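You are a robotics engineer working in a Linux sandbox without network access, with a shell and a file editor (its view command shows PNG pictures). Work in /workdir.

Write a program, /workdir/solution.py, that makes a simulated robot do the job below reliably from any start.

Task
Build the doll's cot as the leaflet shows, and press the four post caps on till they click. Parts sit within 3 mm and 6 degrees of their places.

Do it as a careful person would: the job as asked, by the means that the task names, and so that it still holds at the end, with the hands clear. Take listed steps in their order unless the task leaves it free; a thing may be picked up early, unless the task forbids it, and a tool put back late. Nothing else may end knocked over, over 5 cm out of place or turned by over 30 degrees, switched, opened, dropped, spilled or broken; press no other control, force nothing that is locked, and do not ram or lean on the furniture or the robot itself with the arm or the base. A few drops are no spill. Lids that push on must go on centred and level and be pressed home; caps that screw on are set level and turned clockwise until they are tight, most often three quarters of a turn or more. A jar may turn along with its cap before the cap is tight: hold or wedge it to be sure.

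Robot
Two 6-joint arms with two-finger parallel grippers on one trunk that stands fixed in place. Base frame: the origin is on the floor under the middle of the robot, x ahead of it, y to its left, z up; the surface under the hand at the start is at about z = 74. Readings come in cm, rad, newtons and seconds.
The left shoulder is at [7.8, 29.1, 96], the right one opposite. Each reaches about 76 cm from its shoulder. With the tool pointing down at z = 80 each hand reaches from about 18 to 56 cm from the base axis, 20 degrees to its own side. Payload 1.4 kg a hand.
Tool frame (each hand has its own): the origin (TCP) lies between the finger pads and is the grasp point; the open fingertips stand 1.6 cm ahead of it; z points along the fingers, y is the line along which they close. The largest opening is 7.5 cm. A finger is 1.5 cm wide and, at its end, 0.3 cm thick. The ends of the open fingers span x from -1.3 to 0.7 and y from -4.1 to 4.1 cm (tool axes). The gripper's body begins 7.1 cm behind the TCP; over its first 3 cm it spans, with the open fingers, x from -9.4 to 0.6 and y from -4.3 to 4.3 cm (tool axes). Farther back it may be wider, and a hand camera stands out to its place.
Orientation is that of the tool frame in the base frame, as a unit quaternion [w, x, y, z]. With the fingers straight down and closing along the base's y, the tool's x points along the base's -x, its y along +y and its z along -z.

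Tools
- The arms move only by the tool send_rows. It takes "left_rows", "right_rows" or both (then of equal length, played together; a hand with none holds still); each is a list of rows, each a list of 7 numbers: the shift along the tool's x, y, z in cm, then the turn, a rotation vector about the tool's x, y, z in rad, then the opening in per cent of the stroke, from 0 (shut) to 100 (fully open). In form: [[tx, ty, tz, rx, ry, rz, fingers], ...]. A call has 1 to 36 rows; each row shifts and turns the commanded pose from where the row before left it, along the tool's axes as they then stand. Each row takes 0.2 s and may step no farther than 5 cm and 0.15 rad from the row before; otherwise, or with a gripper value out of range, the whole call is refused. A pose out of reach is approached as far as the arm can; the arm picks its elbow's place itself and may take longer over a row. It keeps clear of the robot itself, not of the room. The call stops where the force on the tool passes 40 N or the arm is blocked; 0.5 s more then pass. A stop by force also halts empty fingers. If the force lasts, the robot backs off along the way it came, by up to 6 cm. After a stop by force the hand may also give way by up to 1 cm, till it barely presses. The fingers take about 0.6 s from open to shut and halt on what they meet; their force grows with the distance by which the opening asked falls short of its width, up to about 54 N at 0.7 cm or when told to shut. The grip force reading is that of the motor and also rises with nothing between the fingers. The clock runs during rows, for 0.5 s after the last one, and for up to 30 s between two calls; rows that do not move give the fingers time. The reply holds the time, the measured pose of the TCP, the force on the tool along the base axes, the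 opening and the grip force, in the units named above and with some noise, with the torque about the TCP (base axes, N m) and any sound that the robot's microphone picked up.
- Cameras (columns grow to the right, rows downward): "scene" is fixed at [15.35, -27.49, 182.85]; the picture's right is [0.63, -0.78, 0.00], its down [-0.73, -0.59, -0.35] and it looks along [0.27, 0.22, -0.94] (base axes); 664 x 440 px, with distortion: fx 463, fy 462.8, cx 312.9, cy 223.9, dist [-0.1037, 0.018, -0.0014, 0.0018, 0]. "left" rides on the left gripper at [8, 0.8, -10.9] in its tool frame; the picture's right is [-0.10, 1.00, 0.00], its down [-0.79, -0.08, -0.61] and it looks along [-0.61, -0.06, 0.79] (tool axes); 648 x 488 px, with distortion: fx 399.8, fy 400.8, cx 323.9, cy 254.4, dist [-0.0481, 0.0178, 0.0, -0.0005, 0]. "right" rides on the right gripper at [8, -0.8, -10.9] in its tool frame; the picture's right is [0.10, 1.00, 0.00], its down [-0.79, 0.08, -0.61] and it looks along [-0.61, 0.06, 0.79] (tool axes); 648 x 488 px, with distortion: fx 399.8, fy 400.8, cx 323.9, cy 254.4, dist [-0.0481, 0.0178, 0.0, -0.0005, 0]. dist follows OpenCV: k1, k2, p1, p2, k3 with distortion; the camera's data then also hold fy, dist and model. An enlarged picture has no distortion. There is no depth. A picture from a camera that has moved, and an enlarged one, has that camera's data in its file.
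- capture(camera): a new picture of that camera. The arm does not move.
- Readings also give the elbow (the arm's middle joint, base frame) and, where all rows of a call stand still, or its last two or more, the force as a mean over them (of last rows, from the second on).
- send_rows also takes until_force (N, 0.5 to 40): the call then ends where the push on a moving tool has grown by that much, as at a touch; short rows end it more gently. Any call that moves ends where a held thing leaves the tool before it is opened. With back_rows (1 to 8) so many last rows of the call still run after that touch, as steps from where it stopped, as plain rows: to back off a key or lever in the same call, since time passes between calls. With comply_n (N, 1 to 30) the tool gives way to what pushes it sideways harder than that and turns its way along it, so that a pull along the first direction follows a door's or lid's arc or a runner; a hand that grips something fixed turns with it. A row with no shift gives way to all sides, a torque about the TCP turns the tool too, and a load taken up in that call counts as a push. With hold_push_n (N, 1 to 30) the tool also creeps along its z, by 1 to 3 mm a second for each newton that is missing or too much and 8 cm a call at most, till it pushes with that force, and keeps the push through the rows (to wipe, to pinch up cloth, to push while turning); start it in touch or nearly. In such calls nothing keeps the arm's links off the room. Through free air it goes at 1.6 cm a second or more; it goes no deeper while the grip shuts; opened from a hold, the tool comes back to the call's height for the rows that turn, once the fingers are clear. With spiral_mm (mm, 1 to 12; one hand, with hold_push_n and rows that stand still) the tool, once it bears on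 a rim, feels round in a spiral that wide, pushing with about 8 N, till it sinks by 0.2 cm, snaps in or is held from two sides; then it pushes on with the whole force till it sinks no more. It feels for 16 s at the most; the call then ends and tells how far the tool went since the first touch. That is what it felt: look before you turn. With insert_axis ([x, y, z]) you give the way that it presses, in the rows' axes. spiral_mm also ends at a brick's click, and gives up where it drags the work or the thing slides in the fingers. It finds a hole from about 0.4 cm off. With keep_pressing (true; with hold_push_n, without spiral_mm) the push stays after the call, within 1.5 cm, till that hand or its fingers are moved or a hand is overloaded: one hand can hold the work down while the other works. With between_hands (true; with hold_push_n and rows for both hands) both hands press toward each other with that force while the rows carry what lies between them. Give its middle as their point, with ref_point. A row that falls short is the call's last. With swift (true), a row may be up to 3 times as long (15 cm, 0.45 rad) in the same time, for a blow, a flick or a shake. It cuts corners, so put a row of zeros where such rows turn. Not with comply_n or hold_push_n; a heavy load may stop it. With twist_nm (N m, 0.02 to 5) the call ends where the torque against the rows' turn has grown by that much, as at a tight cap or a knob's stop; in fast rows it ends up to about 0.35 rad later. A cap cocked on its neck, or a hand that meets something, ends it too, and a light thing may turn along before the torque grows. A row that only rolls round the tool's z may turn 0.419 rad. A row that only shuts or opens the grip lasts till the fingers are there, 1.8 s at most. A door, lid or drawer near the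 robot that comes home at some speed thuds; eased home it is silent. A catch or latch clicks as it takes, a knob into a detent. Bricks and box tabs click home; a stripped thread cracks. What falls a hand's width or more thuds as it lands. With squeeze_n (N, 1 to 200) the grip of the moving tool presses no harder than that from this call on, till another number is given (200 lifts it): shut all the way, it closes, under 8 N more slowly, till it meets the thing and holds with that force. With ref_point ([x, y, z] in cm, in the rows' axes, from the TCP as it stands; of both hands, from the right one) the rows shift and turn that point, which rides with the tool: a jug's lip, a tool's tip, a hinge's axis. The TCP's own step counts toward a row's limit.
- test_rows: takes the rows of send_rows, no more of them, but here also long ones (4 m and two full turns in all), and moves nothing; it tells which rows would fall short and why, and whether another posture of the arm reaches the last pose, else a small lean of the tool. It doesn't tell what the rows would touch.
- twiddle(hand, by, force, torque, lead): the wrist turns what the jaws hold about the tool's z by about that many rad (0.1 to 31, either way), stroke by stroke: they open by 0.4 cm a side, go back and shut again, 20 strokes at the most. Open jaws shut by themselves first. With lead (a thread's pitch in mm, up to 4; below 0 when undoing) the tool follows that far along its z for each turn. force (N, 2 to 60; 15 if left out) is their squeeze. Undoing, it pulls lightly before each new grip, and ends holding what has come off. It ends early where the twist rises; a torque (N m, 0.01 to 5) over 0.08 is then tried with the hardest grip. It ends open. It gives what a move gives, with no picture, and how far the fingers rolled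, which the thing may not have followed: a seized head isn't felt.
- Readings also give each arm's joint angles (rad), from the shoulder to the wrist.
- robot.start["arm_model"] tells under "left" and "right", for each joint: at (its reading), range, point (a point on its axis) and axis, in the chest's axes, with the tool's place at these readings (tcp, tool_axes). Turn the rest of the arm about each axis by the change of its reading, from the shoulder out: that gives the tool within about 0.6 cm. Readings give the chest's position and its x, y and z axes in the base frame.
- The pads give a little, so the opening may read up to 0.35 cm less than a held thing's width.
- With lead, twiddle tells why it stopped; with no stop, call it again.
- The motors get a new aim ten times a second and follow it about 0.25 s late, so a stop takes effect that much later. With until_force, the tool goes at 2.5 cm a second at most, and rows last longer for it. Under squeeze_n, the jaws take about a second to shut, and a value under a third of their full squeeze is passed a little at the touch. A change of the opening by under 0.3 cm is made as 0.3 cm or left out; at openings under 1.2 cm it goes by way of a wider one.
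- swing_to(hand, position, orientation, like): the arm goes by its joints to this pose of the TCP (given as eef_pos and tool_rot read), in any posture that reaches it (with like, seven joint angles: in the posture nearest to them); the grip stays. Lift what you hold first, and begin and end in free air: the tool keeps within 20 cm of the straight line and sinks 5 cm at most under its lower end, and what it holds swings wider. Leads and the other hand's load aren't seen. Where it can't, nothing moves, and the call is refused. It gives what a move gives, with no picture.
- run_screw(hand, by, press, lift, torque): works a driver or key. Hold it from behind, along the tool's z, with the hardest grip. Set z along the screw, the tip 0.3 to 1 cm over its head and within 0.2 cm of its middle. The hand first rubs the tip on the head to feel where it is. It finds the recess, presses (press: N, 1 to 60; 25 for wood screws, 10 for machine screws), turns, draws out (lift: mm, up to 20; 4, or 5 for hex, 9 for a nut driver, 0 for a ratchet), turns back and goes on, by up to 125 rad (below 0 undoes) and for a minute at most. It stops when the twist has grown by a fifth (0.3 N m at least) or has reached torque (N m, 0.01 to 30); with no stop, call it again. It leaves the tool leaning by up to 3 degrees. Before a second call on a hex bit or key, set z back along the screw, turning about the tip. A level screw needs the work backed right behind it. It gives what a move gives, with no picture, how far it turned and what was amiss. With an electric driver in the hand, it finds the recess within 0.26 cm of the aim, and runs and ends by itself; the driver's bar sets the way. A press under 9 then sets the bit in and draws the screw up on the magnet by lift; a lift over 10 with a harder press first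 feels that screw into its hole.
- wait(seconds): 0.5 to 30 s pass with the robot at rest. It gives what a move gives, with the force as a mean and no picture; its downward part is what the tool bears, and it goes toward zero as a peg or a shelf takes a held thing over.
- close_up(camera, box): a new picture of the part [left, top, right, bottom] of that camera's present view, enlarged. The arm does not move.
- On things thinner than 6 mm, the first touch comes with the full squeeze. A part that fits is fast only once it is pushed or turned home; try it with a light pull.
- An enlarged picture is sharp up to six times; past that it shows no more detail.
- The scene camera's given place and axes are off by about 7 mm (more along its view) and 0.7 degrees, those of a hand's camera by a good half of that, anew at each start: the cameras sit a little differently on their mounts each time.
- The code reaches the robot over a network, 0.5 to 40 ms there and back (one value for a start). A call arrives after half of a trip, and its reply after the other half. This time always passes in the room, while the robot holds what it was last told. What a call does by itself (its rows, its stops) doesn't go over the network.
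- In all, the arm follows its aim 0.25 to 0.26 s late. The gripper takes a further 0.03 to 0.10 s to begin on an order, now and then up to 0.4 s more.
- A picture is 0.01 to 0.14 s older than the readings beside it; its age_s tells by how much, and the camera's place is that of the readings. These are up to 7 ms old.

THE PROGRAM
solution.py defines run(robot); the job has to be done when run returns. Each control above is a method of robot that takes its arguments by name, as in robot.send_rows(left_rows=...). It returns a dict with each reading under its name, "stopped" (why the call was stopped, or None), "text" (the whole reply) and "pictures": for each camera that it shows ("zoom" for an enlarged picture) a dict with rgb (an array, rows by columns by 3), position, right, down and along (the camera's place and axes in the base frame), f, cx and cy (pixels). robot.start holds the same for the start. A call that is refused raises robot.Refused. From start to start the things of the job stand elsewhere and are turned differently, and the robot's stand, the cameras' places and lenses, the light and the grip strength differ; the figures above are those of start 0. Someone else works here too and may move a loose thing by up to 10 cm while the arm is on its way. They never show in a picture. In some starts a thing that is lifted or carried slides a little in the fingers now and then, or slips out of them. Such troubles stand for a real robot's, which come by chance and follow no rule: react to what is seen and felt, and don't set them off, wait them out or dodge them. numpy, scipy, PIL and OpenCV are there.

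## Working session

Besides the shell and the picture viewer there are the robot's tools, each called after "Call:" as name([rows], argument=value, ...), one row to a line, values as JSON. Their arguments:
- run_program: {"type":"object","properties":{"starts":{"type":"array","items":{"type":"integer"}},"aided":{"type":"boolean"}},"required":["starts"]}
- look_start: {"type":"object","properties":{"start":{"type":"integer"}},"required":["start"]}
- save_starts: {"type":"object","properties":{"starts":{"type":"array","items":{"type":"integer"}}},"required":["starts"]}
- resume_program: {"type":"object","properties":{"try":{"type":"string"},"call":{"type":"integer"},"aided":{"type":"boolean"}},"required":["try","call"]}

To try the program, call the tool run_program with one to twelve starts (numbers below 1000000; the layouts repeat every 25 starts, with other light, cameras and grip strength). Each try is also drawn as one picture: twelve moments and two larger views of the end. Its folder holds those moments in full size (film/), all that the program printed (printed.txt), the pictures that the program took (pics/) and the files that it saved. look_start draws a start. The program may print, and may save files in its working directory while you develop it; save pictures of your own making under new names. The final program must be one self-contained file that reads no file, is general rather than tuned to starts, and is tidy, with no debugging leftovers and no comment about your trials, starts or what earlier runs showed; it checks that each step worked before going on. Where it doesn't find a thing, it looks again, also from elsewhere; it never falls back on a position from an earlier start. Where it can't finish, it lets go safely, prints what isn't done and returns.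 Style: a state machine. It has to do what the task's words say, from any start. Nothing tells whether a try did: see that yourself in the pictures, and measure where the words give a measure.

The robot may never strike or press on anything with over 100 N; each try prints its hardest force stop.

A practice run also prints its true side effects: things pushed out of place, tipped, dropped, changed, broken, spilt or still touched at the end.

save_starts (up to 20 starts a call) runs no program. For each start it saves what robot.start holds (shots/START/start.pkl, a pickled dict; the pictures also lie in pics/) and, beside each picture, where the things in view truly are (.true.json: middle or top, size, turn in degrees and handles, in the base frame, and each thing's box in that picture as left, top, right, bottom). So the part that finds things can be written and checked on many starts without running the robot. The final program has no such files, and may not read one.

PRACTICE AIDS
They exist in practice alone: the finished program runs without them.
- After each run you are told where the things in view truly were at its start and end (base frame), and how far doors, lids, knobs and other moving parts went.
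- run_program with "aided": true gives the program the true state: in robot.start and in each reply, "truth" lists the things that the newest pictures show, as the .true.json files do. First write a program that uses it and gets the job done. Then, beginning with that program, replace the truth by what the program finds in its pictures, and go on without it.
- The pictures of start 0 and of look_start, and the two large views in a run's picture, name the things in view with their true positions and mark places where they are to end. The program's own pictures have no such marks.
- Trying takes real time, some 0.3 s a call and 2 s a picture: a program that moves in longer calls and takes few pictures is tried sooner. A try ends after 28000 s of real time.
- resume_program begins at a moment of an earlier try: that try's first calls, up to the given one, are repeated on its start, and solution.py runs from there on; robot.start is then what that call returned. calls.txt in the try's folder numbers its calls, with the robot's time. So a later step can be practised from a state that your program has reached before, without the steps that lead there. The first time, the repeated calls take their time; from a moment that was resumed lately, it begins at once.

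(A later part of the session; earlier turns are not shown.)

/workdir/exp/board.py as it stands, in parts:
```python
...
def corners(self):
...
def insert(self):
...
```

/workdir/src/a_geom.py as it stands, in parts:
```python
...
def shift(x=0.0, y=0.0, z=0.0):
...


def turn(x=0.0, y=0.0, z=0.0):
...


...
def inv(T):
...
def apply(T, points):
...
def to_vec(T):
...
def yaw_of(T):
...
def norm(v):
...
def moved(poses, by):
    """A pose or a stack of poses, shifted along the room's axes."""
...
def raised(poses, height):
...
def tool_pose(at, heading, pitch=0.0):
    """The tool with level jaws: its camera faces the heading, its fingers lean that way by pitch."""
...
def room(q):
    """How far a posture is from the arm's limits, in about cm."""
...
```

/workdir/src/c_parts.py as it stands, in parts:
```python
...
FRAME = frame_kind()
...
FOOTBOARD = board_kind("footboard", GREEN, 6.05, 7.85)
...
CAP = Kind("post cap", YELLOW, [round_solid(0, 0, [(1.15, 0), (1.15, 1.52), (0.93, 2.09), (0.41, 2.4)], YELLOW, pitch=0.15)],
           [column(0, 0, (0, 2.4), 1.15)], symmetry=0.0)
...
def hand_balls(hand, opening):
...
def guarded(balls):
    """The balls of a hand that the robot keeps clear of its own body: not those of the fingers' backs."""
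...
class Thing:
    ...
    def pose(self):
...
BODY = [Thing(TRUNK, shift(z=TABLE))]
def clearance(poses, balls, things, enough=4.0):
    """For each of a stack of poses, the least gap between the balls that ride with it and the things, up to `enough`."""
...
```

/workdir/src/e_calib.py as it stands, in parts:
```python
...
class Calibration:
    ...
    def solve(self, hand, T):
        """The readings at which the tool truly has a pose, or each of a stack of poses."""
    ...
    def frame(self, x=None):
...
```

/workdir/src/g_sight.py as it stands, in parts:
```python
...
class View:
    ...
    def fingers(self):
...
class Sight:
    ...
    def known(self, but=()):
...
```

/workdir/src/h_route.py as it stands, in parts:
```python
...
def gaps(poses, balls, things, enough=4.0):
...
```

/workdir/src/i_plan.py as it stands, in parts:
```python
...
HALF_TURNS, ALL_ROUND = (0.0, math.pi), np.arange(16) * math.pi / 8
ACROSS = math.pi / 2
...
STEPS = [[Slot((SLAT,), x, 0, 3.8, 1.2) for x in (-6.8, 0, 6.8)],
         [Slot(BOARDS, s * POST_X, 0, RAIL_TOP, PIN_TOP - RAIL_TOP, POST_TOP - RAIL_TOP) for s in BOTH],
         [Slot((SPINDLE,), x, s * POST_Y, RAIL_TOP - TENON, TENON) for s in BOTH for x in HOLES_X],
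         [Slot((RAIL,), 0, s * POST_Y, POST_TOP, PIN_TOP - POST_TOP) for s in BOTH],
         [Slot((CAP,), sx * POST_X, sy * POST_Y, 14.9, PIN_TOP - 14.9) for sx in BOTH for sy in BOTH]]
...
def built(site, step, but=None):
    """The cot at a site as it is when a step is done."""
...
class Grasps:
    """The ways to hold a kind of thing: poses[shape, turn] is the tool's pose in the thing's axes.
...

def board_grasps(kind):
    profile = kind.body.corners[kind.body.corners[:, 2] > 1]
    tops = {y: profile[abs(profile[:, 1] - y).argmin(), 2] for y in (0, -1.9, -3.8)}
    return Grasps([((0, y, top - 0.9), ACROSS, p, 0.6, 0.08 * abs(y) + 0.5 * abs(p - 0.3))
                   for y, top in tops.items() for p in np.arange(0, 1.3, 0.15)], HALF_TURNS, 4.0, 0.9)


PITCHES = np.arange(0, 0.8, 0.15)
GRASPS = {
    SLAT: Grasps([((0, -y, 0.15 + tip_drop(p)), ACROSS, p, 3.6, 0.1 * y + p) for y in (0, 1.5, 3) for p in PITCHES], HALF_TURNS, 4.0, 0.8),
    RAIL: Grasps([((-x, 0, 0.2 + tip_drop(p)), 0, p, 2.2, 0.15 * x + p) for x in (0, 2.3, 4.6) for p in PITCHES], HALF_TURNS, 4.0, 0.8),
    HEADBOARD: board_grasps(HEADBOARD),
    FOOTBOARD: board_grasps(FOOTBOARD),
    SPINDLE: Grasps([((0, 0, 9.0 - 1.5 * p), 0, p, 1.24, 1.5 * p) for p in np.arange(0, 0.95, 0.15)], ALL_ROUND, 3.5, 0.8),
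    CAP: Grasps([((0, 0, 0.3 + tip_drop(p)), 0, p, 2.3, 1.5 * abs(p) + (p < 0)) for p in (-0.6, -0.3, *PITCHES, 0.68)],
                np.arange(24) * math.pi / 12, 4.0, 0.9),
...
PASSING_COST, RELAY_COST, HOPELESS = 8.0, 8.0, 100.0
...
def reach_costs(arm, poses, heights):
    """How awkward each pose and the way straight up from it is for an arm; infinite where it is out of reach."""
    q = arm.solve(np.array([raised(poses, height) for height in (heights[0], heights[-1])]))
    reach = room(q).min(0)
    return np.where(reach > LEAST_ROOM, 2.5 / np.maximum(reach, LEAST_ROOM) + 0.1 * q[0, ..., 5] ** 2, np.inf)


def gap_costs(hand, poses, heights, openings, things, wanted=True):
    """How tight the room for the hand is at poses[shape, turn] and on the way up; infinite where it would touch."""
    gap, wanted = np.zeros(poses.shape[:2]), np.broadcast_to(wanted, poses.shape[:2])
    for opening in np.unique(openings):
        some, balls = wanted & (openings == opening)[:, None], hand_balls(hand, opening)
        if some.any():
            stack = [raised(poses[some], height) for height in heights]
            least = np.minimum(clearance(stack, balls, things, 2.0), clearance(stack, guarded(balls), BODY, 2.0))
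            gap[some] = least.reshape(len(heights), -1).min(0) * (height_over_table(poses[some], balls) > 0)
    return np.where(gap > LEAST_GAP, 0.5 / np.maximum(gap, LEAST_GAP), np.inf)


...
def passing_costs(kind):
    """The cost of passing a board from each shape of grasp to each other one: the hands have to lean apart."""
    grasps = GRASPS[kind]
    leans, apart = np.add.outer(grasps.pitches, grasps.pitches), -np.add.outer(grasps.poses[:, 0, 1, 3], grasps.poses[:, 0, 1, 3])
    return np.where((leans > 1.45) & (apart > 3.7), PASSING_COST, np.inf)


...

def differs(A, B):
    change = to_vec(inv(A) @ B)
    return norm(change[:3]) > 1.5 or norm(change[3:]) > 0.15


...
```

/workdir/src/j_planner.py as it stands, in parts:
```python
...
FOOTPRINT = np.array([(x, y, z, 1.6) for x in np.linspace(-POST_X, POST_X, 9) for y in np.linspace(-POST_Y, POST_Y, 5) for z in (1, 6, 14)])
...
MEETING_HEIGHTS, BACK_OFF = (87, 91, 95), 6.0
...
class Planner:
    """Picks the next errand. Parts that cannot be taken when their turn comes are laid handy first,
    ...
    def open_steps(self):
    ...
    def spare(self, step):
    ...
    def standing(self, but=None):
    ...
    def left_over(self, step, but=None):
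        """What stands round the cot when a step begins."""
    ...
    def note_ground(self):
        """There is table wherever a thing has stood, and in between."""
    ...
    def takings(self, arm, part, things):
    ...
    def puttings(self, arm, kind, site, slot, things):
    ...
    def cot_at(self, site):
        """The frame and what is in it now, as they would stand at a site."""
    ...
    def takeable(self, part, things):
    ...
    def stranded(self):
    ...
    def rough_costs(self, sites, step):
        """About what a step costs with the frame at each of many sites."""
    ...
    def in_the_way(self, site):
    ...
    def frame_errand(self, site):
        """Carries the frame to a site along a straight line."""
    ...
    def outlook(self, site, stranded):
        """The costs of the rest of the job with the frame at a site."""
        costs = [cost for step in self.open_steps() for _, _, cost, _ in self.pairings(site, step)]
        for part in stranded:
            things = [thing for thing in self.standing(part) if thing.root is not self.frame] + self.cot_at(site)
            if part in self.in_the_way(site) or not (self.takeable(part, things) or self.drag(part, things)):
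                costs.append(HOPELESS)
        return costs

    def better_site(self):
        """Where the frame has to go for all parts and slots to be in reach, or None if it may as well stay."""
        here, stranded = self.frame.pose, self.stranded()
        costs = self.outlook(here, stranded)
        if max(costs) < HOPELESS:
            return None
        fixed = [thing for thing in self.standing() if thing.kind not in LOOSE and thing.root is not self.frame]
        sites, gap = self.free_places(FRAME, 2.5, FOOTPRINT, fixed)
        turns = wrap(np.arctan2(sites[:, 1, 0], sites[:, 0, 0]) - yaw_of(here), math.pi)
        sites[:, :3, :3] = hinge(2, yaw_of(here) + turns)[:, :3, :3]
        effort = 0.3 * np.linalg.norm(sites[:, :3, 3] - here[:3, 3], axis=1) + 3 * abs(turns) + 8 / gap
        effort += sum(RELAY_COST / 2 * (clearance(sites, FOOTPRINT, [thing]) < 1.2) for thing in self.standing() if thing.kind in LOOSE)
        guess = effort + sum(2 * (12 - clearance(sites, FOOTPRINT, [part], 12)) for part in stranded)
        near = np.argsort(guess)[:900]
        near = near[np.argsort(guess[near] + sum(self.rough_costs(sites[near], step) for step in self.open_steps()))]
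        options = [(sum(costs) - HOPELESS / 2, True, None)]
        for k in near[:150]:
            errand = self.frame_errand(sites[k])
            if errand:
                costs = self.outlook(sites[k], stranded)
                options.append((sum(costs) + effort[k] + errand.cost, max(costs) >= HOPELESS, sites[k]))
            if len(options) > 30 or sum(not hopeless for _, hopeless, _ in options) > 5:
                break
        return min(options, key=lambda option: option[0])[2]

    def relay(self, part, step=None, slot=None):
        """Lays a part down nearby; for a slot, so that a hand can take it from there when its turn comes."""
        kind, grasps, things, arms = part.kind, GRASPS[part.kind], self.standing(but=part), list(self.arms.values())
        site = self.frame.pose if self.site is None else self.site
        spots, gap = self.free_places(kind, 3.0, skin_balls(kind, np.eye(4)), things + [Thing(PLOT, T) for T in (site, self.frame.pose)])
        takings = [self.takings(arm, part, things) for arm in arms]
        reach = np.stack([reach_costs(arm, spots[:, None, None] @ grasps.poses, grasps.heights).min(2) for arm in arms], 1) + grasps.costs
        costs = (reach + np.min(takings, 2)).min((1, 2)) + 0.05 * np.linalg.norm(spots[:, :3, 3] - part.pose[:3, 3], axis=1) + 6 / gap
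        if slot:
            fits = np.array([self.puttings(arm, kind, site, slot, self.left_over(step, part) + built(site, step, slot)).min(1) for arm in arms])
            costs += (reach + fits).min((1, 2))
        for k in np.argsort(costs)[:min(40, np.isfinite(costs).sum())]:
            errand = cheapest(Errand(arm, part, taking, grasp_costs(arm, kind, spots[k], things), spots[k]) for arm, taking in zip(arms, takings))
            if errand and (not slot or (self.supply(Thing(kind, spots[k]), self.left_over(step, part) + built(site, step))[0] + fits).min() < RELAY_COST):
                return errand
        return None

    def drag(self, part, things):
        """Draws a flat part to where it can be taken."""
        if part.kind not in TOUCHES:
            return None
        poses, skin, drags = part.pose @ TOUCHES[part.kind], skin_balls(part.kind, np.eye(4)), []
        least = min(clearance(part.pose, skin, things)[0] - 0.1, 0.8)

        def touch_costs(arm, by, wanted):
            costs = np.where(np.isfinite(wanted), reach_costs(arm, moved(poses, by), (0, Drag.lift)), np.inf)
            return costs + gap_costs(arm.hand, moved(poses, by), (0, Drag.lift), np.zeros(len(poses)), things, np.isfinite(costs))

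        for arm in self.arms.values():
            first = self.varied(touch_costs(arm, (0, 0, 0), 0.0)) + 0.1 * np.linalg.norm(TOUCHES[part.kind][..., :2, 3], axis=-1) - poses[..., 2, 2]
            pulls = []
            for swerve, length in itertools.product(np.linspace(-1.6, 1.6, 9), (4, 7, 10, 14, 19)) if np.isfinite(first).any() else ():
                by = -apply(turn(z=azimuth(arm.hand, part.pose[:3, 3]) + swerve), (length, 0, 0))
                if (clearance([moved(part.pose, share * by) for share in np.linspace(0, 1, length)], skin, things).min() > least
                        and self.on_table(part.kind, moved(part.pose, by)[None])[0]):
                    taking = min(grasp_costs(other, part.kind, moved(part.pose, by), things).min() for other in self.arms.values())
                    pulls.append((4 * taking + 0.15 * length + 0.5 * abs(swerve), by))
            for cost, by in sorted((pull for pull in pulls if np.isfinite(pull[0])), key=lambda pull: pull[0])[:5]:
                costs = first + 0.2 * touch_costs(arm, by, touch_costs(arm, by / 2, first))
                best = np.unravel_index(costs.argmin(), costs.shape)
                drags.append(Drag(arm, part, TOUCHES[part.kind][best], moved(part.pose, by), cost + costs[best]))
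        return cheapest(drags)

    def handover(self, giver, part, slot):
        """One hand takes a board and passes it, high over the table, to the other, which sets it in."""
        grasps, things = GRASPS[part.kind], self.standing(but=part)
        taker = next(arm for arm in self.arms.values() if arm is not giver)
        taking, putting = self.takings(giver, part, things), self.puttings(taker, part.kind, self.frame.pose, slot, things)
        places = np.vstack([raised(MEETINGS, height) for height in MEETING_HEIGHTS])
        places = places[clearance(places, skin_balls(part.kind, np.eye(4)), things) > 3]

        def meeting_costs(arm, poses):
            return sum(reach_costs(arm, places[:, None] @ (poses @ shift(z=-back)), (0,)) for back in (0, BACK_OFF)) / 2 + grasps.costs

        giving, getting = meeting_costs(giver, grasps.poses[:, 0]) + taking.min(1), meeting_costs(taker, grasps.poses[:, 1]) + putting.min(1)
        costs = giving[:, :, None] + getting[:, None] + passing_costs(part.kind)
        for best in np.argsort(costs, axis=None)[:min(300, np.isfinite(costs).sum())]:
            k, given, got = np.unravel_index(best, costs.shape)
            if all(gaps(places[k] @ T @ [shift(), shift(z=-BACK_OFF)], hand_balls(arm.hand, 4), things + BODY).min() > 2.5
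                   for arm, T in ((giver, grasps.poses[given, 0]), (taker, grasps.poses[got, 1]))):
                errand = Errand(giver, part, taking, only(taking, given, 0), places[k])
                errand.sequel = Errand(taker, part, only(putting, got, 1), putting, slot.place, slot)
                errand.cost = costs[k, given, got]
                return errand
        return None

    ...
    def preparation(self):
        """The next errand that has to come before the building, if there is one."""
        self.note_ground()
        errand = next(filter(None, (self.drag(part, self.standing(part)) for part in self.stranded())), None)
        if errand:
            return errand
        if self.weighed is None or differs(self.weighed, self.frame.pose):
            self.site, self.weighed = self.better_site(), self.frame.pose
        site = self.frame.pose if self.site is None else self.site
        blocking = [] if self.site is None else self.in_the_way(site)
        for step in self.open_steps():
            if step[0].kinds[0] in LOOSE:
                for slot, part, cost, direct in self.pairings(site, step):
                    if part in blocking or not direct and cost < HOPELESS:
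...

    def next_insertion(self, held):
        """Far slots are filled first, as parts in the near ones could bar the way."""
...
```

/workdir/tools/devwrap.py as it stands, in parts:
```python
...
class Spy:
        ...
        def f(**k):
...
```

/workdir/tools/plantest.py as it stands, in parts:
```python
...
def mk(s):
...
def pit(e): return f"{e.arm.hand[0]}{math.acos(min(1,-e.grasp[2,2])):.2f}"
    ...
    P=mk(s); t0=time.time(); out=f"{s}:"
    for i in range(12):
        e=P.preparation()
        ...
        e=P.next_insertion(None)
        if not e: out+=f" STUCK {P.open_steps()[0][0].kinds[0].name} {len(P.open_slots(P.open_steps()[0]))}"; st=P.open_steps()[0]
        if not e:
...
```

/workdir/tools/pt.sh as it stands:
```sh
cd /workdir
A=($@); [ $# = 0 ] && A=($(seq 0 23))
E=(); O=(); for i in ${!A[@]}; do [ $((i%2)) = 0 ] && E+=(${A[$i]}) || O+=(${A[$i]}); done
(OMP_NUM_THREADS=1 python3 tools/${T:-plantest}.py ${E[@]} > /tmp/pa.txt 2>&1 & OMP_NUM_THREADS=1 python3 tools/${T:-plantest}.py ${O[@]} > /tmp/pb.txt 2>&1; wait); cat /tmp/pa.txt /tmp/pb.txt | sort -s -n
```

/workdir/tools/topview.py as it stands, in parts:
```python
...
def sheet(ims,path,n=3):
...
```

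View /workdir/view/top.png

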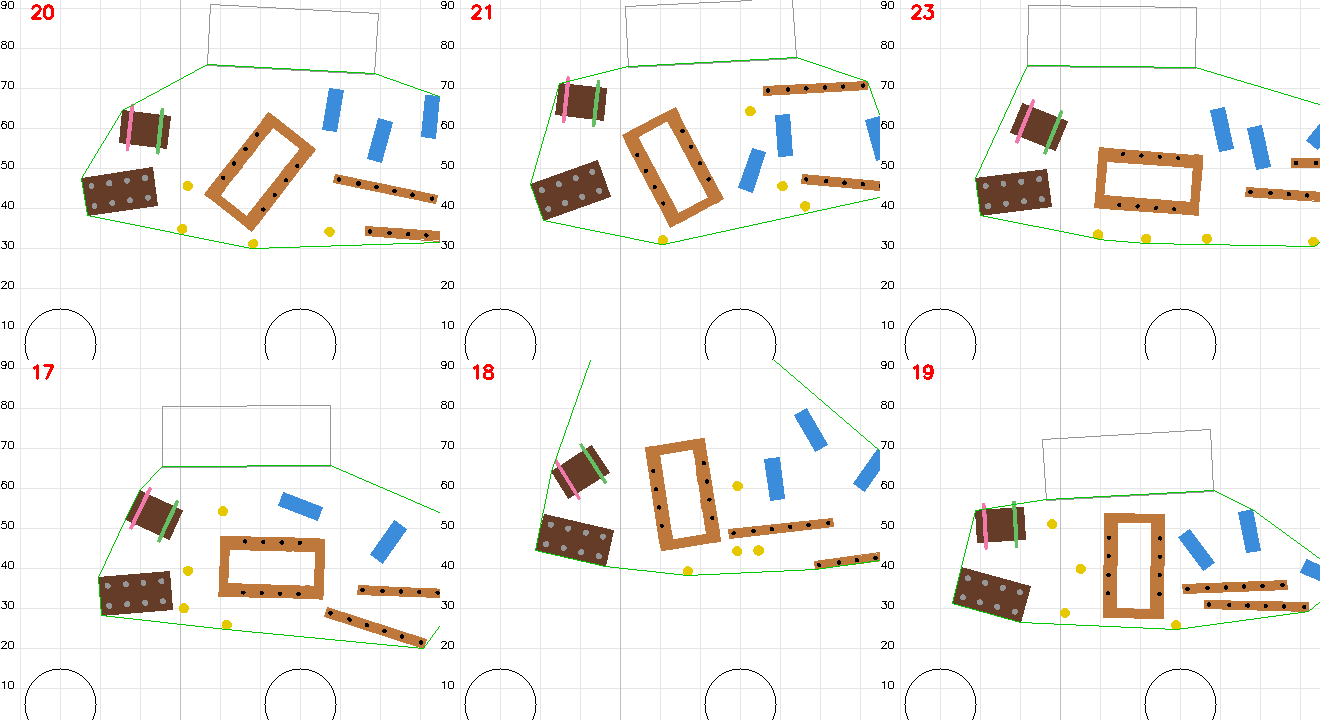

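```bash
cd /workdir && cat > /tmp/u4.py <<'EOF'
import sys; sys.path.insert(0,'/workdir/tools')
from plantest import *
for s in (20,21,23):
    P=mk(s); b=[t for t in P.sight.kit if t.kind is FOOTBOARD][0]; things=P.left_over(STEPS[1],b)
    for a in P.arms.values():
      print(s,a.hand)
      for depth in (0.9,0.3):
        for y in (-3.8,-1.9,0,1.9,3.8):
            ps=np.arange(0.3,1.4,0.05); top=7.85-1.8*(y/5.75)**2
            poses=np.array([[b.pose@turn(z=t)@tool_pose((0,y,top-depth),ACROSS,p) for t in HALF_TURNS] for p in ps])
            r=room(a.solve(poses)); k=r.argmax(1); poses=poses[np.arange(len(ps)),k]; r=r.max(1)
            g=clearance(poses,hand_balls(a.hand,2.4),things)
            ok=r>0.5
            if ok.any():
                i=np.where(ok,g,-9).argmax(); print(f"   d{depth} y{y}: p={ps[i]:.2f} room {r[i]:.1f} gap {g[i]:.1f}",end='')
        print()
EOF
python3 /tmp/u4.py
```

```text
20 left
   d0.9 y-3.8: p=0.35 room 1.0 gap 1.0   d0.9 y-1.9: p=0.45 room 1.5 gap 0.7   d0.9 y0: p=0.50 room 0.8 gap 0.3   d0.9 y1.9: p=0.95 room 8.4 gap -0.9   d0.9 y3.8: p=0.65 room 0.8 gap -0.4
   d0.3 y-3.8: p=0.35 room 0.9 gap 1.6   d0.3 y-1.9: p=0.45 room 1.4 gap 1.2   d0.3 y0: p=0.50 room 0.7 gap 0.8   d0.3 y1.9: p=0.60 room 1.3 gap -0.7   d0.3 y3.8: p=0.65 room 0.7 gap -0.4
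20 right
   d0.9 y-3.8: p=1.00 room 5.5 gap -0.6   d0.9 y-1.9: p=1.10 room 5.6 gap -0.6   d0.9 y0: p=1.10 room 4.5 gap 0.4   d0.9 y1.9: p=0.95 room 1.1 gap 0.6   d0.9 y3.8: p=1.05 room 1.4 gap 0.8
   d0.3 y-3.8: p=0.70 room 0.7 gap -0.5   d0.3 y-1.9: p=1.15 room 5.2 gap -0.6   d0.3 y0: p=1.15 room 5.1 gap 0.5   d0.3 y1.9: p=0.95 room 1.1 gap 0.6   d0.3 y3.8: p=1.10 room 2.0 gap 0.9
21 left
   d0.9 y-3.8: p=0.65 room 2.1 gap -0.7   d0.9 y-1.9: p=0.70 room 1.3 gap -0.6   d0.9 y0: p=0.75 room 0.6 gap 0.5   d0.9 y1.9: p=1.05 room 4.4 gap 2.1   d0.9 y3.8: p=0.95 room 1.0 gap 2.7
   d0.3 y-3.8: p=0.70 room 3.1 gap -0.6   d0.3 y-1.9: p=1.20 room 10.0 gap -0.6   d0.3 y0: p=1.15 room 7.6 gap 0.6   d0.3 y1.9: p=1.10 room 5.2 gap 2.1   d0.3 y3.8: p=0.95 room 1.0 gap 2.9
21 right
   d0.9 y-3.8: p=1.05 room 0.6 gap -1.4   d0.9 y-1.9: p=1.25 room 1.7 gap -1.6   d0.9 y0: p=1.35 room 1.3 gap -0.9
   d0.3 y-3.8: p=1.05 room 0.6 gap -1.4   d0.3 y-1.9: p=1.25 room 1.7 gap -1.5   d0.3 y0: p=1.35 room 1.3 gap -0.9
23 left
   d0.9 y-3.8: p=0.40 room 1.5 gap 0.9   d0.9 y-1.9: p=0.45 room 0.7 gap 0.7   d0.9 y0: p=0.55 room 1.2 gap -0.1   d0.9 y1.9: p=0.85 room 6.0 gap -0.7   d0.9 y3.8: p=0.70 room 1.0 gap -0.2
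   d0.3 y-3.8: p=0.40 room 1.4 gap 1.4   d0.3 y-1.9: p=0.45 room 0.6 gap 1.3   d0.3 y0: p=0.55 room 1.1 gap 0.3   d0.3 y1.9: p=0.85 room 5.9 gap -0.7   d0.3 y3.8: p=0.70 room 1.0 gap -0.2
23 right
   d0.9 y-3.8: p=1.10 room 2.4 gap -1.4   d0.9 y-1.9: p=1.05 room 3.2 gap -0.2   d0.9 y0: p=1.05 room 2.6 gap -0.7   d0.9 y1.9: p=0.95 room 0.6 gap -2.0   d0.9 y3.8: p=1.15 room 2.3 gap -1.2
   d0.3 y-3.8: p=1.20 room 1.2 gap -1.3   d0.3 y-1.9: p=1.10 room 2.7 gap -0.1   d0.3 y0: p=1.05 room 2.5 gap -0.7   d0.3 y1.9: p=0.95 room 0.6 gap -2.0   d0.3 y3.8: p=1.20 room 2.6 gap -1.0
```

```bash
cd /workdir && grep MEET runs/023_start5/log.txt | sed "s/.*MEET//; s/the arm would meet//g" | cut -c1-150
```

```text
 30 0.45 0.45 ['row 3:  the other arm; short by 9.9 cm']
 30 0.6 0.6 ['row 3:  the other arm; short by 4.9 cm']
 30 0.7 0.7 ['row 3:  the other arm; short by 1.3 cm']
 30 0.8 0.8 ok
 30 0.9 0.9 ok
 30 1.05 1.05 ok
 30 1.2 1.2 ok
 30 1.2 0.3 ok
 30 1.2 0.6 ok
 30 1.05 0.45 ok
 38 0.45 0.45 ['row 3:  the other arm; short by 8.8 cm']
 38 0.6 0.6 ['row 3:  the other arm; short by 3.6 cm']
 38 0.7 0.7 ok
 38 0.8 0.8 ok
 38 0.9 0.9 ok
 38 1.05 1.05 ok
 38 1.2 1.2 ok
 38 1.2 0.3 ok
 38 1.2 0.6 ok
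 38 1.05 0.45 ok
```

```bash
cd /workdir && python3 - <<'EOF'
s=open('src/i_plan.py').read()
a=s.index('def board_grasps'); b=s.index('PITCHES =')
s=s[:a]+'''def board_grasps(kind):
    profile = kind.body.corners[kind.body.corners[:, 2] > 1]
    tops = {y: profile[abs(profile[:, 1] - y).argmin(), 2] for y in (0, -1.9, -3.8, 1.9, 3.8)}
    return Grasps([((0, y, top - 0.75), ACROSS, p, 0.6, 0.08 * abs(y) + max(y, 0) + 0.5 * abs(p - 0.3) + 5 * max(p - 0.9, 0))
                   for y, top in tops.items() for p in np.arange(0, 1.26, 0.05)], HALF_TURNS, 4.0, 0.9)


def lifted(poses, height):
    """Poses straight above; but a tool that leans backwards, as to reach under the robot's edge, withdraws along its fingers."""
    return moved(poses, height * np.where(poses[..., 2, :1] < -0.25, poses[..., :3, 2] / np.minimum(poses[..., 2, 2:3], -0.5), (0, 0, 1)))


'''+s[b:]
s=s.replace("np.array([raised(poses, height) for height in (heights[0], heights[-1])])","np.array([lifted(poses, height) for height in (heights[0], heights[-1])])")
s=s.replace("stack = [raised(poses[some], height)","stack = [lifted(poses[some], height)")
s=s.replace("return np.where((leans > 1.45) & (apart > 3.7), PASSING_COST, np.inf)","return np.where(apart > np.maximum(3.7, 17 * (1.62 - leans)), PASSING_COST, np.inf)")
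s=s.replace("(-0.6, -0.3, *PITCHES, 0.68)","(-0.75, -0.6, -0.3, *PITCHES, 0.68)")
open('src/i_plan.py','w').write(s)
s=open('src/j_planner.py').read()
s=s.replace("(4, 7, 10, 14, 19)","(4, 7, 10, 14, 19, 25)")
s=s.replace('''            things = [thing for thing in self.standing(part) if thing.root is not self.frame] + self.cot_at(site)
            if part in self.in_the_way(site) or not (self.takeable(part, things) or self.drag(part, things)):
''','''            step = next(step for step in STEPS if part.kind in step[0].kinds)
            soon = [thing for thing in self.standing(part) if thing.root is not self.frame] + self.cot_at(site)
            later = self.left_over(step, part) + built(site, step)
            if part in self.in_the_way(site) or not any(self.takeable(part, things) or self.drag(part, things) for things in (soon, later)):
''')
s=s.replace("effort = 0.3 * np.linalg.norm(sites[:, :3, 3] - here[:3, 3], axis=1) + 3 * abs(turns) + 8 / gap","effort = 0.15 * np.linalg.norm(sites[:, :3, 3] - here[:3, 3], axis=1) + 1.5 * abs(turns) + 8 / gap")
a=s.index('        def meeting_costs'); b=s.index('            if all(gaps(places[k]')
s=s[:a]+'''        def meeting_costs(arm, poses):
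            return sum(reach_costs(arm, places[:, None] @ (poses @ shift(z=-back)), (0,)) for back in (0, BACK_OFF)) / 2

        ends = (taking.min(1) + grasps.costs)[:, None] + passing_costs(part.kind) + putting.min(1) + grasps.costs
        givings, gettings = np.unravel_index(np.argsort(ends, axis=None)[:200:8], ends.shape)
        costs = ends[givings, gettings] + meeting_costs(giver, grasps.poses[givings, 0]) + meeting_costs(taker, grasps.poses[gettings, 1])
        for best in np.argsort(costs, axis=None)[:min(300, np.isfinite(costs).sum())]:
            k, pair = np.unravel_index(best, costs.shape)
            given, got = givings[pair], gettings[pair]
'''+s[b:]
s=s.replace("errand.cost = costs[k, given, got]","errand.cost = costs[k, pair]")
open('src/j_planner.py','w').write(s)
s=open('tools/plantest.py').read()
a=s.index("    for i in range(12):"); b=s.index("        if not e: out+=")
s=s[:a]+'''    last=None; n=0
    while P.open_steps():
        e=P.preparation() if n<15 else None
        if e:
            d=to_vec(inv(e.thing.pose)@e.target); n+=1
            out+=f" [{'DRAG ' if isinstance(e,Drag) else ''}{e.thing.kind.name} {pit(e)} {norm(d[:3]):.0f}cm {np.degrees(d[5]):.0f}d c{e.cost:.0f}]"; e.thing.place=e.target
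            continue
        e=P.next_insertion(None)
'''+s[b:]
open('tools/plantest.py','w').write(s)
EOF
bash tools/pt.sh | sed -E 's/ [lr][0-9.]+\/[1-4]\b//g'
```

```text
0: [DRAG slat r1.00 14cm 0d c6] [post cap r.00 9cm 44d c1] [frame r.00 7cm 17d c2] | | l.80/11>r.60 | | | | (17s)
1: [DRAG slat r.85 10cm 0d c8] [frame r.00 6cm -35d c2] | | | | | | (15s)
2: [post cap r.00 20cm -139d c1] [frame r.30 4cm -8d c4] | | | l.50/11>r.90 | | r.75/5 | (14s)
3: [slat r.75 13cm -5d c4] [post cap r.00 8cm -10d c1] [post cap r.00 11cm 8d c1] [post cap r.00 8cm 94d c1] [frame r.00 12cm -28d c3] | | | l.80/10>r.60 | | | (14s)
4: [DRAG slat r.70 14cm 0d c9] [slat r.60 4cm 19d c3] | | | l.85/11>r.55 | | | (8s)
5: [DRAG slat r1.00 7cm 0d c5] | | | | | | (5s)
6: [slat r.75 4cm -22d c2] [post cap l.00 7cm 78d c2] | | | | | | STUCK post cap 1 (31s)
7: | | | l.85/11>r.55 | | | (8s)
8: | | | l.55/11>r.85 | | | [post cap r.60 5cm -25d c4] (32s)
9: | | l.75/10>r.65 | | | | (7s)
10: [DRAG slat r1.00 10cm 0d c6] [post cap r.15 20cm -20d c1] [frame r.00 13cm -2d c3] [DRAG slat r1.00 19cm 0d c8] [slat r.60 3cm -74d c2] | | | | | | l.75/5 (16s)
11: [frame r.00 3cm 76d c3] | | l.55/11>r.75 | | | | (14s)
12: [slat r.75 6cm 39d c3] [post cap r.00 13cm -61d c1] [frame r.30 9cm -0d c4] | | | | | | l.68/6 (28s)
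13: [DRAG slat r.85 14cm 0d c10] [slat r.15 31cm 48d c2] [frame r.00 8cm 94d c2] | | | l.90/11>r.50 | | | (15s)
14: | STUCK slat 1 | STUCK headboard 1 | | | STUCK post cap 1 (10s)
15: [frame l.10 2cm 52d c4] | | | | | | (14s)
16: [post cap r.00 8cm 15d c1] [frame r.00 4cm 90d c3] | | | | | | (11s)
17: | | | l.80/11>r.60 | | | (7s)
18: [DRAG slat r1.00 14cm 0d c8] [top rail r.15 13cm 9d c2] | STUCK slat 2 | r.90/13>l.85 STUCK headboard 1 | r.90/5 | | STUCK post cap 2 (10s)
19: [post cap r.30 9cm -12d c1] [frame r.00 3cm 106d c2] | | l.55/11>r.85 | | | | (15s)
20: [slat r.75 10cm -9d c3] | | l.40/14>r.90 | l.65/11>r.75 | | | (8s)
21: [frame r.30 6cm 62d c4] | [DRAG top rail r1.00 14cm 0d c8] | STUCK headboard 1 | | | (58s)
22: | | | | | | (5s)
23: | | l.40/14>r.90 | l.55/11>r.75 | | | (6s)
```

```bash
cd /workdir && cat > /tmp/u5.py <<'EOF'
import sys; sys.path.insert(0,'/workdir/tools')
from plantest import *
from topview import *
ims=[]
for s in (14,18,21):
    P=mk(s)
    o=Planner.outlook; f=Planner.frame_errand; cnt=[0,0]
    def outlook(self,site,st):
        c=o(self,site,st); print('   site',site[:2,3],round(np.degrees(yaw_of(site))),[i for i,x in enumerate(c) if x>=100],round(sum(c))); return c
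    def fe(self,site):
        e=f(self,site); cnt[e is None]+=1; return e
    Planner.outlook=outlook if s!=21 else o; Planner.frame_errand=fe
    print(s,[t.kind.name for t in P.stranded()])
    for i in range(8):
        e=P.preparation()
        if not e: break
        print(e.thing.kind.name,e.target[:2,3],cnt); e.thing.place=e.target
    print('site',P.site is not None and P.site[:2,3],cnt,[t.kind.name for t in P.in_the_way(P.site)] if P.site is not None else '')
    ims.append(top(P.sight.known(),str(s),extra=[(P.ground,(0,200,0))]+([(apply(P.site,[(13,7.5,0),(13,-7.5,0),(-13,-7.5,0),(-13,7.5,0)]),(0,0,255))] if P.site is not None else [])))
    Planner.outlook=o; Planner.frame_errand=f
    if s==21:
      for b in P.spare(STEPS[1]):
        for a in P.arms.values():
            t=P.takings(a,b,P.left_over(STEPS[1],b)+[P.frame]).min(1); g=GRASPS[b.kind]
            ff=lambda t:[(round(y,1),round(p,2)) for y,p in zip(g.poses[np.isfinite(t),0,1,3].tolist(),g.pitches[np.isfinite(t)].tolist())] if np.isfinite(t).sum()<20 else int(np.isfinite(t).sum())
            print('  ',b.kind.name,a.hand[0],'take',ff(t),'put',[ff(P.puttings(a,b.kind,P.frame.pose,sl,P.left_over(STEPS[1],b)+[P.frame]).min(1)) for sl in STEPS[1]])
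sheet(ims,'/workdir/view/top.png')
EOF
python3 /tmp/u5.py
```

```text
14 []
   site [52.843 -6.069] 4 [2, 4, 18] 344
site False [0, 150] 
18 ['slat']
slat [ 60.671 -49.84 ] [0, 0]
   site [ 58.389 -15.697] 9 [1, 2, 4, 8, 12, 17, 18] 749
top rail [ 49. -53.] [0, 150]
site False [0, 150] 
21 ['top rail']
frame [ 44.5 -13.5] [31, 0]
site False [61, 0] 
   headboard l take 29 put [[], 50]
   headboard r take [] put [56, 54]
   footboard l take [] put [[], 40]
   footboard r take [] put [52, 43]
```

View /workdir/view/top.png

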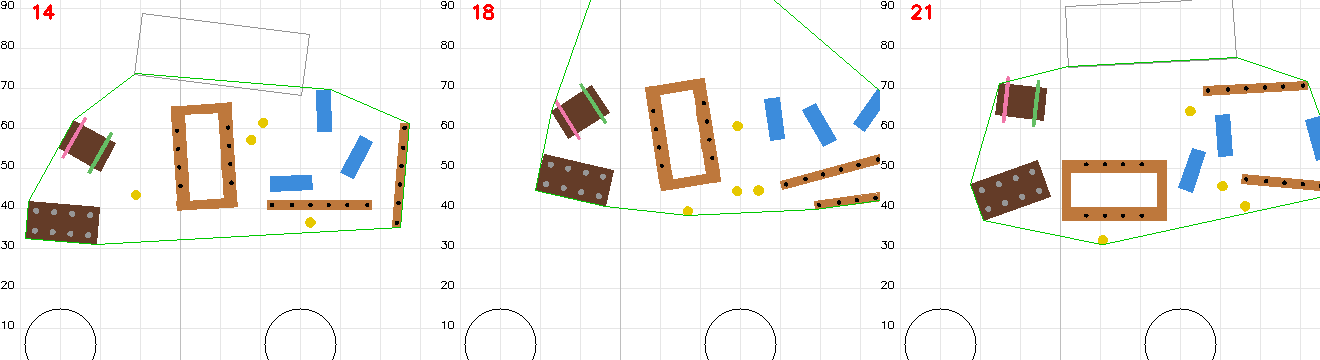

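```bash
cd /workdir && python3 - <<'EOF'
s=open('src/j_planner.py').read()
a=s.index('        guess = effort + sum(2'); b=s.index('    def relay')
s=s[:a]+'''        guess = effort + sum(2 * (12 - clearance(sites, FOOTPRINT, [part], 12)) for part in stranded)
        guess += np.min([(reach_costs(arm, sites[:, None, None] @ GRASPS[FRAME].poses, (0,)).min(2) + self.takings(arm, self.frame, fixed).min(1)).min(1)
                         for arm in self.arms.values()], 0)
        near = np.argsort(guess)[:min(1200, np.isfinite(guess).sum())]
        near = near[np.argsort(guess[near] + sum(self.rough_costs(sites[near], step) for step in self.open_steps()))]
        options = [(sum(costs) - HOPELESS / 2, True, here)]
        for k in near[:300]:
            errand = all(differs(site, sites[k], 3.0, 0.3) for *_, site in options) and self.frame_errand(sites[k])
            if errand:
                costs = self.outlook(sites[k], stranded)
                options.append((sum(costs) + effort[k] + errand.cost, max(costs) >= HOPELESS, sites[k]))
            if len(options) > 30 or sum(not hopeless for _, hopeless, _ in options) > 5:
                break
        best = min(options, key=lambda option: option[0])
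        return None if best is options[0] else best[2]

'''+s[b:]
s=s.replace("differs(self.weighed, self.frame.pose)","differs(self.weighed, self.frame.pose, 1.5, 0.15)")
open('src/j_planner.py','w').write(s)
s=open('src/i_plan.py').read()
s=s.replace('''def differs(A, B):
    change = to_vec(inv(A) @ B)
    return norm(change[:3]) > 1.5 or norm(change[3:]) > 0.15''','''def differs(A, B, distance, angle):
    change = to_vec(inv(A) @ B)
    return norm(change[:3]) > distance or norm(change[3:]) > angle''')
open('src/i_plan.py','w').write(s)
EOF
bash tools/pt.sh 14 18 21 0 1 2 3 10 11 12 13 15 16 19 | sed -E 's/ [lr][0-9.]+\/[1-4]\b//g'; python3 - <<'EOF'
import sys; sys.path.insert(0,'/workdir/tools')
from plantest import *
for s in (6,8):
    P=mk(s); P.note_ground()
    for part in P.stranded():
        g=GRASPS[CAP]; print(s,part.pose[:3,3])
        for a in P.arms.values():
            poses=(part.pose@g.poses)[:3]; r=np.isfinite(reach_costs(a,poses,g.heights))
            b=hand_balls(a.hand,4.1)
            for nm,bb,th in (('body',guarded(b),BODY),('things',b,P.standing(part))):
              gap=np.min([clearance(lifted(poses.reshape(-1,4,4),h),bb,th) for h in (0,2,4)],0).reshape(r.shape)
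              print(a.hand,nm,[gap[i][r[i]].round(1) for i in range(2)])
EOF
```

```text
0: [DRAG slat r1.00 14cm 0d c6] [frame r.00 5cm 17d c2] | | l.75/11>r.65 | | | | (17s)
1: [DRAG slat r.85 10cm 0d c8] [frame r.00 6cm -35d c2] | | | | | | (14s)
2: [top rail r.00 9cm 37d c1] [post cap r.30 8cm 15d c2] [post cap r.00 31cm -109d c1] [frame r.10 12cm 7d c4] | | l.55/11>r.75 | | | r.75/5 | (19s)
3: [slat r.75 25cm 10d c4] [slat r.60 6cm -22d c2] [post cap r.30 19cm -160d c5] [post cap r.00 18cm 8d c1] [post cap r.68 20cm -26d c3] [frame r.00 17cm -13d c3] | | l.80/10>r.60 | | | | (14s)
10: [DRAG slat r1.00 10cm 0d c6] [post cap r.15 20cm -20d c1] [frame r.00 13cm -2d c3] [DRAG slat r1.00 19cm 0d c8] [slat r.60 3cm -74d c2] | | | | | | l.75/5 (19s)
11: [frame r.10 3cm 61d c4] | | | l.60/11>r.80 | | | (14s)
12: [slat r.75 6cm 39d c3] [post cap r.00 16cm -46d c1] [frame r.30 8cm -0d c4] | | | | | | l.68/6 (24s)
13: [DRAG slat r.85 14cm 0d c10] [slat r.15 31cm 48d c2] [frame r.00 8cm 94d c2] | | | l.90/11>r.50 | | | (15s)
14: | STUCK slat 1 | STUCK headboard 1 | | | STUCK post cap 1 (15s)
15: [frame l.10 2cm 52d c4] | | | | | | (13s)
16: [post cap r.00 8cm 15d c1] [frame r.00 4cm 90d c3] | | | | | | (11s)
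18: [DRAG slat r1.00 14cm 0d c8] [top rail r.15 13cm 9d c2] | STUCK slat 2 | r.90/13>l.85 STUCK headboard 1 | r.90/5 | | STUCK post cap 2 (15s)
19: [post cap r.30 9cm -12d c1] [frame r.00 3cm 106d c2] | | l.55/11>r.85 | | | | (16s)
21: [frame r.30 3cm 17d c4] | [DRAG top rail r1.00 14cm 0d c8] | STUCK headboard 1 | | | (54s)
6 [16.463 -7.636 74.   ]
left body [array([ -0.9,  -0.9,  -1.2,  -1.4, -12.4, -12.1, -13.2, -11.6]), array([ -0.9,  -1. ,  -1.2,  -1.4, -12.4, -12.6, -11.7,  -9.7,  -0.9])]
left things [array([-2.4, -4.2, -2.6, -1.7,  4. ,  4. ,  4. ,  4. ]), array([-1. , -3.7, -3. , -0.3,  4. ,  4. ,  4. ,  4. , -1. ])]
right body [array([ -0.9,  -0.9,  -1.2,  -1.4,  -1.8,  -2.4,  -2.4,  -2.4,  -6.8, -10.4, -13.1, -12.4, -12.1,  -1.6,  -1.2,  -1. ,  -0.9]), array([ -0.9,  -1. ,  -1.2,  -1.4,  -1.4,  -2.5,  -2.5,  -2.5,  -5.5,  -8.7, -11. , -12.4, -12.6,  -1.4,  -1.4,  -1.2,  -0.9])]
right things [array([-2.4, -4.2, -2.6, -1.7, -3.8,  0. ,  1.9,  4. ,  4. ,  4. ,  4. ,  4. ,  4. , -1.6, -1. , -2.2, -2.5]), array([-1. , -3.7, -3. , -0.3, -1.3,  0.9,  2.2,  4. ,  4. ,  4. ,  4. ,  4. ,  4. ,  1.1, -0.5, -0.9, -1. ])]
8 [ 19.093 -29.614  74.   ]
left body [array([], dtype=float64), array([], dtype=float64)]
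left things [array([], dtype=float64), array([], dtype=float64)]
right body [array([ 0.4,  0.2, -0.2, -0.3, -0.5, -0.7, -1.8, -2.4, -2.4, -2.4, -1.4, -0.5, -0.4, -0.3, -0.1]), array([ 0.5,  0.4, -0.1, -0.2, -0.4, -0.9, -1.8, -2.5, -2.5, -1.4, -0.5, -0.4, -0.1,  0.1])]
right things [array([-1.4, -0.3, -3.8, -1.6, -0.2, -0.3, -0.1, -0.2,  2.9,  0.2, -1. , -0.9, -0.9, -1. , -0.8]), array([-0.6,  0.2, -2.1, -0.6, -0.2,  0.5,  0.8,  0.5,  1.2,  0.6,  0.5,  0.7,  0.5,  0. ])]
```

```bash
cd /workdir && cat > /tmp/u5.py <<'EOF'
import sys; sys.path.insert(0,'/workdir/tools')
from plantest import *
for s in (14,18,21):
    P=mk(s)
    o=Planner.outlook; f=Planner.frame_errand; cnt=[0,0]
    def outlook(self,site,st):
        c=o(self,site,st); print('   site',site[:2,3],round(np.degrees(yaw_of(site))),[i for i,x in enumerate(c) if x>=100],round(sum(c))); return c
    def fe(self,site):
        e=f(self,site); cnt[e is None]+=1; return e
    Planner.outlook=outlook; Planner.frame_errand=fe
    print(s,[t.kind.name for t in P.stranded()], [np.argwhere(np.isfinite(P.takings(a,P.frame,P.standing()))).tolist() for a in P.arms.values()], [np.argwhere(np.isfinite(P.takings(a,P.frame,[P.frame]))).tolist() for a in P.arms.values()])
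    for i in range(8):
        e=P.preparation()
        if not e or e.thing is P.frame: break
        print(e.thing.kind.name,e.target[:2,3],cnt); e.thing.place=e.target
    print(cnt)
    Planner.outlook=o; Planner.frame_errand=f
EOF
python3 /tmp/u5.py
```

```text
14 [] [[], [[2, 0]]] [[], [[2, 0]]]
   site [52.843 -6.069] 4 [2, 4, 18] 344
[0, 300]
18 ['slat'] [[], []] [[], []]
slat [ 60.671 -49.84 ] [0, 0]
   site [ 58.389 -15.697] 9 [1, 2, 4, 8, 12, 17, 18] 749
top rail [ 49. -53.] [0, 292]
[0, 292]
21 ['top rail'] [[], [[2, 0], [7, 0], [8, 0]]] [[], [[2, 0], [7, 0], [8, 0]]]
   site [ 50.235 -13.226] 28 [2, 4] 247
   site [ 44.5 -13.5] 90 [3] 153
   site [ 49.5 -13.5] 90 [3, 13] 244
   site [ 44.5 -21. ] 90 [3] 162
   site [ 47.  -13.5] -60 [4] 168
   site [ 47.  -18.5] 90 [3] 162
   site [ 47.  -23.5] 90 [3, 13] 263
   site [ 42. -16.] 105 [3] 172
   site [ 44.5 -18.5] -60 [4] 175
   site [ 47. -21.] -60 [4] 170
   site [ 44.5 -23.5] -60 [4] 177
   site [ 44.5 -26. ] 90 [3] 174
   site [ 49.5 -26. ] 75 [3, 19] 275
   site [ 47. -26.] -60 [4, 19] 292
   site [ 49.5 -23.5] -60 [4, 19] 279
   site [ 49.5 -31. ] 75 [4, 13, 19] 384
   site [ 47. -31.] -60 [4, 19] 287
   site [ 52.  -13.5] 60 [3] 157
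   site [ 47.  -13.5] 45 [4] 150
   site [ 54.5 -16. ] 60 [3, 17] 262
   site [ 54.5 -11. ] 60 [2, 3, 8, 17] 444
   site [ 49.5 -16. ] -30 [4] 161
   site [ 52.  -13.5] -60 [4] 167
   site [ 54.5 -13.5] 105 [3, 13] 255
   site [ 52. -11.] 105 [3, 13] 248
   site [ 49.5 -16. ] 60 [3] 159
   site [ 47.  -18.5] 60 [3] 158
   site [52.  -8.5] 45 [2, 4, 17] 345
   site [ 52.  -13.5] -30 [4] 164
   site [ 54.5 -11. ] -60 [4] 173
   site [ 52.  -18.5] 60 [3] 162
[31, 0]
```

```bash
cd /workdir && sed -i 's/poses\[..., 2, :1\] < -0.25/poses[..., 2, :1] > 0.25/' src/i_plan.py && bash tools/pt.sh | sed -E 's/ [lr][0-9.]+\/[1-4]\b//g'
```

```text
0: [DRAG slat r1.00 14cm 0d c6] [frame r.00 5cm 17d c2] | | l.90/11>r.50 | | | | (15s)
1: [DRAG slat r.85 10cm 0d c8] [frame r.00 6cm -35d c2] | | | | | | (13s)
2: [top rail r.00 9cm 37d c1] [post cap r.60 3cm 15d c2] [post cap r.00 31cm -109d c1] [frame r.45 12cm 7d c4] | | l.50/11>r.90 | | | r.75/5 | (21s)
3: [slat r.75 52cm 100d c5] [post cap r.00 5cm -10d c1] [post cap r.00 7cm -7d c1] [post cap r.00 14cm 19d c2] [frame r.00 12cm -28d c3] | | | l.80/10>r.60 | | r.60/5 | r.68/5 (14s)
4: [DRAG slat r.70 14cm 0d c8] [slat r.60 6cm -9d c2] | | | l.95/7 | | | (6s)
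5: [DRAG slat r1.00 7cm 0d c5] | | | | | | (5s)
6: [frame r.00 6cm 0d c2] [post cap r.60 8cm -50d c6] | | | | | | (13s)
7: | | | r.85/7 | | | (6s)
8: [post cap r.60 15cm -70d c4] | | | l.65/11>r.75 | | | (7s)
9: | | l.80/10>r.60 | | | | (6s)
10: [DRAG slat r1.00 10cm 0d c6] [post cap r.15 20cm -20d c1] [frame r.00 13cm -2d c3] [DRAG slat r1.00 19cm 0d c8] [slat r.60 3cm -74d c2] | | | | | | l.75/5 (16s)
11: | r.45/5 | l1.25/7 | l.45/14>r.85 | | | (7s)
12: [post cap l.00 3cm -6d c1] [post cap r.00 10cm 44d c1] [frame r.45 10cm -15d c4] | STUCK slat 1 | | | | | STUCK post cap 1 (43s)
13: [DRAG slat r.85 14cm 0d c10] [slat r.00 7cm 93d c1] [frame r.00 9cm -71d c2] | | r.95/6 | | | | (10s)
14: [frame r.65 11cm 86d c4] | | l1.20/5 | | | | (9s)
15: [frame r.65 2cm 52d c4] | | | | | | (13s)
16: [post cap r.00 8cm 15d c1] [frame r.00 4cm 90d c3] | | | | | | (11s)
17: | | | r.85/5 | | | (5s)
18: [DRAG slat r1.00 14cm 0d c8] [slat r.75 22cm -40d c4] [top rail r.30 10cm 9d c2] [post cap r.00 6cm 15d c1] [post cap r.00 6cm 17d c1] [post cap r.68 24cm -41d c3] [frame r.65 12cm 81d c5] | | r.95/7 | r1.25/6 | | | r.45/7 (21s)
19: | | r.95/7 | | | | (5s)
20: [slat r.75 10cm -9d c3] | | r1.00/7 | l.65/11>r.75 | | | (7s)
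21: [frame r.45 6cm 62d c3] | [DRAG top rail r1.00 14cm 0d c8] | l.90/11>r.50 | | | | (14s)
22: | | | | | | (5s)
23: | | l1.05/5 | l.45/15>r.85 | | | (6s)
```

```bash
cd /workdir && sed -i 's/for s in (14,18,21):/for s in (12,):/' /tmp/u5.py && python3 /tmp/u5.py
```

```text
12 ['post cap'] [[[5, 1]], [[7, 0], [8, 0], [9, 0], [10, 0], [11, 0]]] [[[5, 1]], [[7, 0], [8, 0], [9, 0], [10, 0], [11, 0]]]
   site [52.924 -3.682] 90 [5, 6, 7, 8, 13, 19] 659
   site [44.5 -3.5] 90 [5, 19] 272
   site [47. -1.] 90 [5, 19] 263
   site [44.5 -8.5] 90 [5, 6] 271
   site [47. -6.] 90 [5, 6] 273
   site [ 47.  -13.5] 90 [5, 6, 7] 375
   site [ 42. -11.] 90 [5, 6] 270
   site [49.5 -3.5] 90 [5, 6, 13, 19] 465
   site [ 47.  -18.5] 90 [5, 6, 7, 8] 468
   site [ 44.5 -16. ] 75 [5, 6, 7, 8] 468
   site [ 42.  -23.5] 90 [5, 6, 7, 8, 9] 568
   site [49.5 -8.5] 90 [5, 6, 7, 13] 469
   site [ 44.5 -26. ] 90 [5, 6, 7, 8] 485
   site [ 42.  -28.5] 90 [5, 6, 7, 8, 10] 589
   site [ 44.5 -21. ] 75 [5, 6, 7, 8] 466
   site [ 47.  -23.5] 90 [5, 6, 7, 8, 13] 569
   site [44.5  1.5] 75 [19] 172
   site [ 42.  -18.5] 90 [5, 6, 7] 384
   site [ 44.5 -31. ] 75 [5, 6, 7, 8] 495
   site [ 44.5 -36. ] 75 [5, 6, 7, 8, 9, 10] 695
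   site [ 49.5 -16. ] 90 [5, 6, 7, 8, 13] 569
   site [ 49.5 -26. ] 75 [5, 6, 7, 8] 482
   site [ 47.  -28.5] 75 [5, 6, 7, 8] 488
   site [ 47.  -38.5] 60 [5, 6, 7, 8, 9, 10] 693
   site [ 47.  -33.5] 75 [5, 6, 7, 8, 9] 602
   site [ 52.  -38.5] 60 [5, 6, 7, 8, 9, 10, 13] 776
   site [ 49.5 -36. ] 60 [5, 6, 7, 8, 9, 10] 693
   site [ 49.5 -31. ] 75 [5, 6, 7, 8, 9, 13] 689
   site [ 47.  -13.5] 60 [5, 6, 7, 8] 462
   site [49.5 -1. ] 120 [5, 19] 275
   site [ 44.5 -21. ] 105 [5, 6, 7] 382
post cap [37. 16.] [30, 0]
post cap [ 37. -17.] [30, 0]
[31, 0]
```

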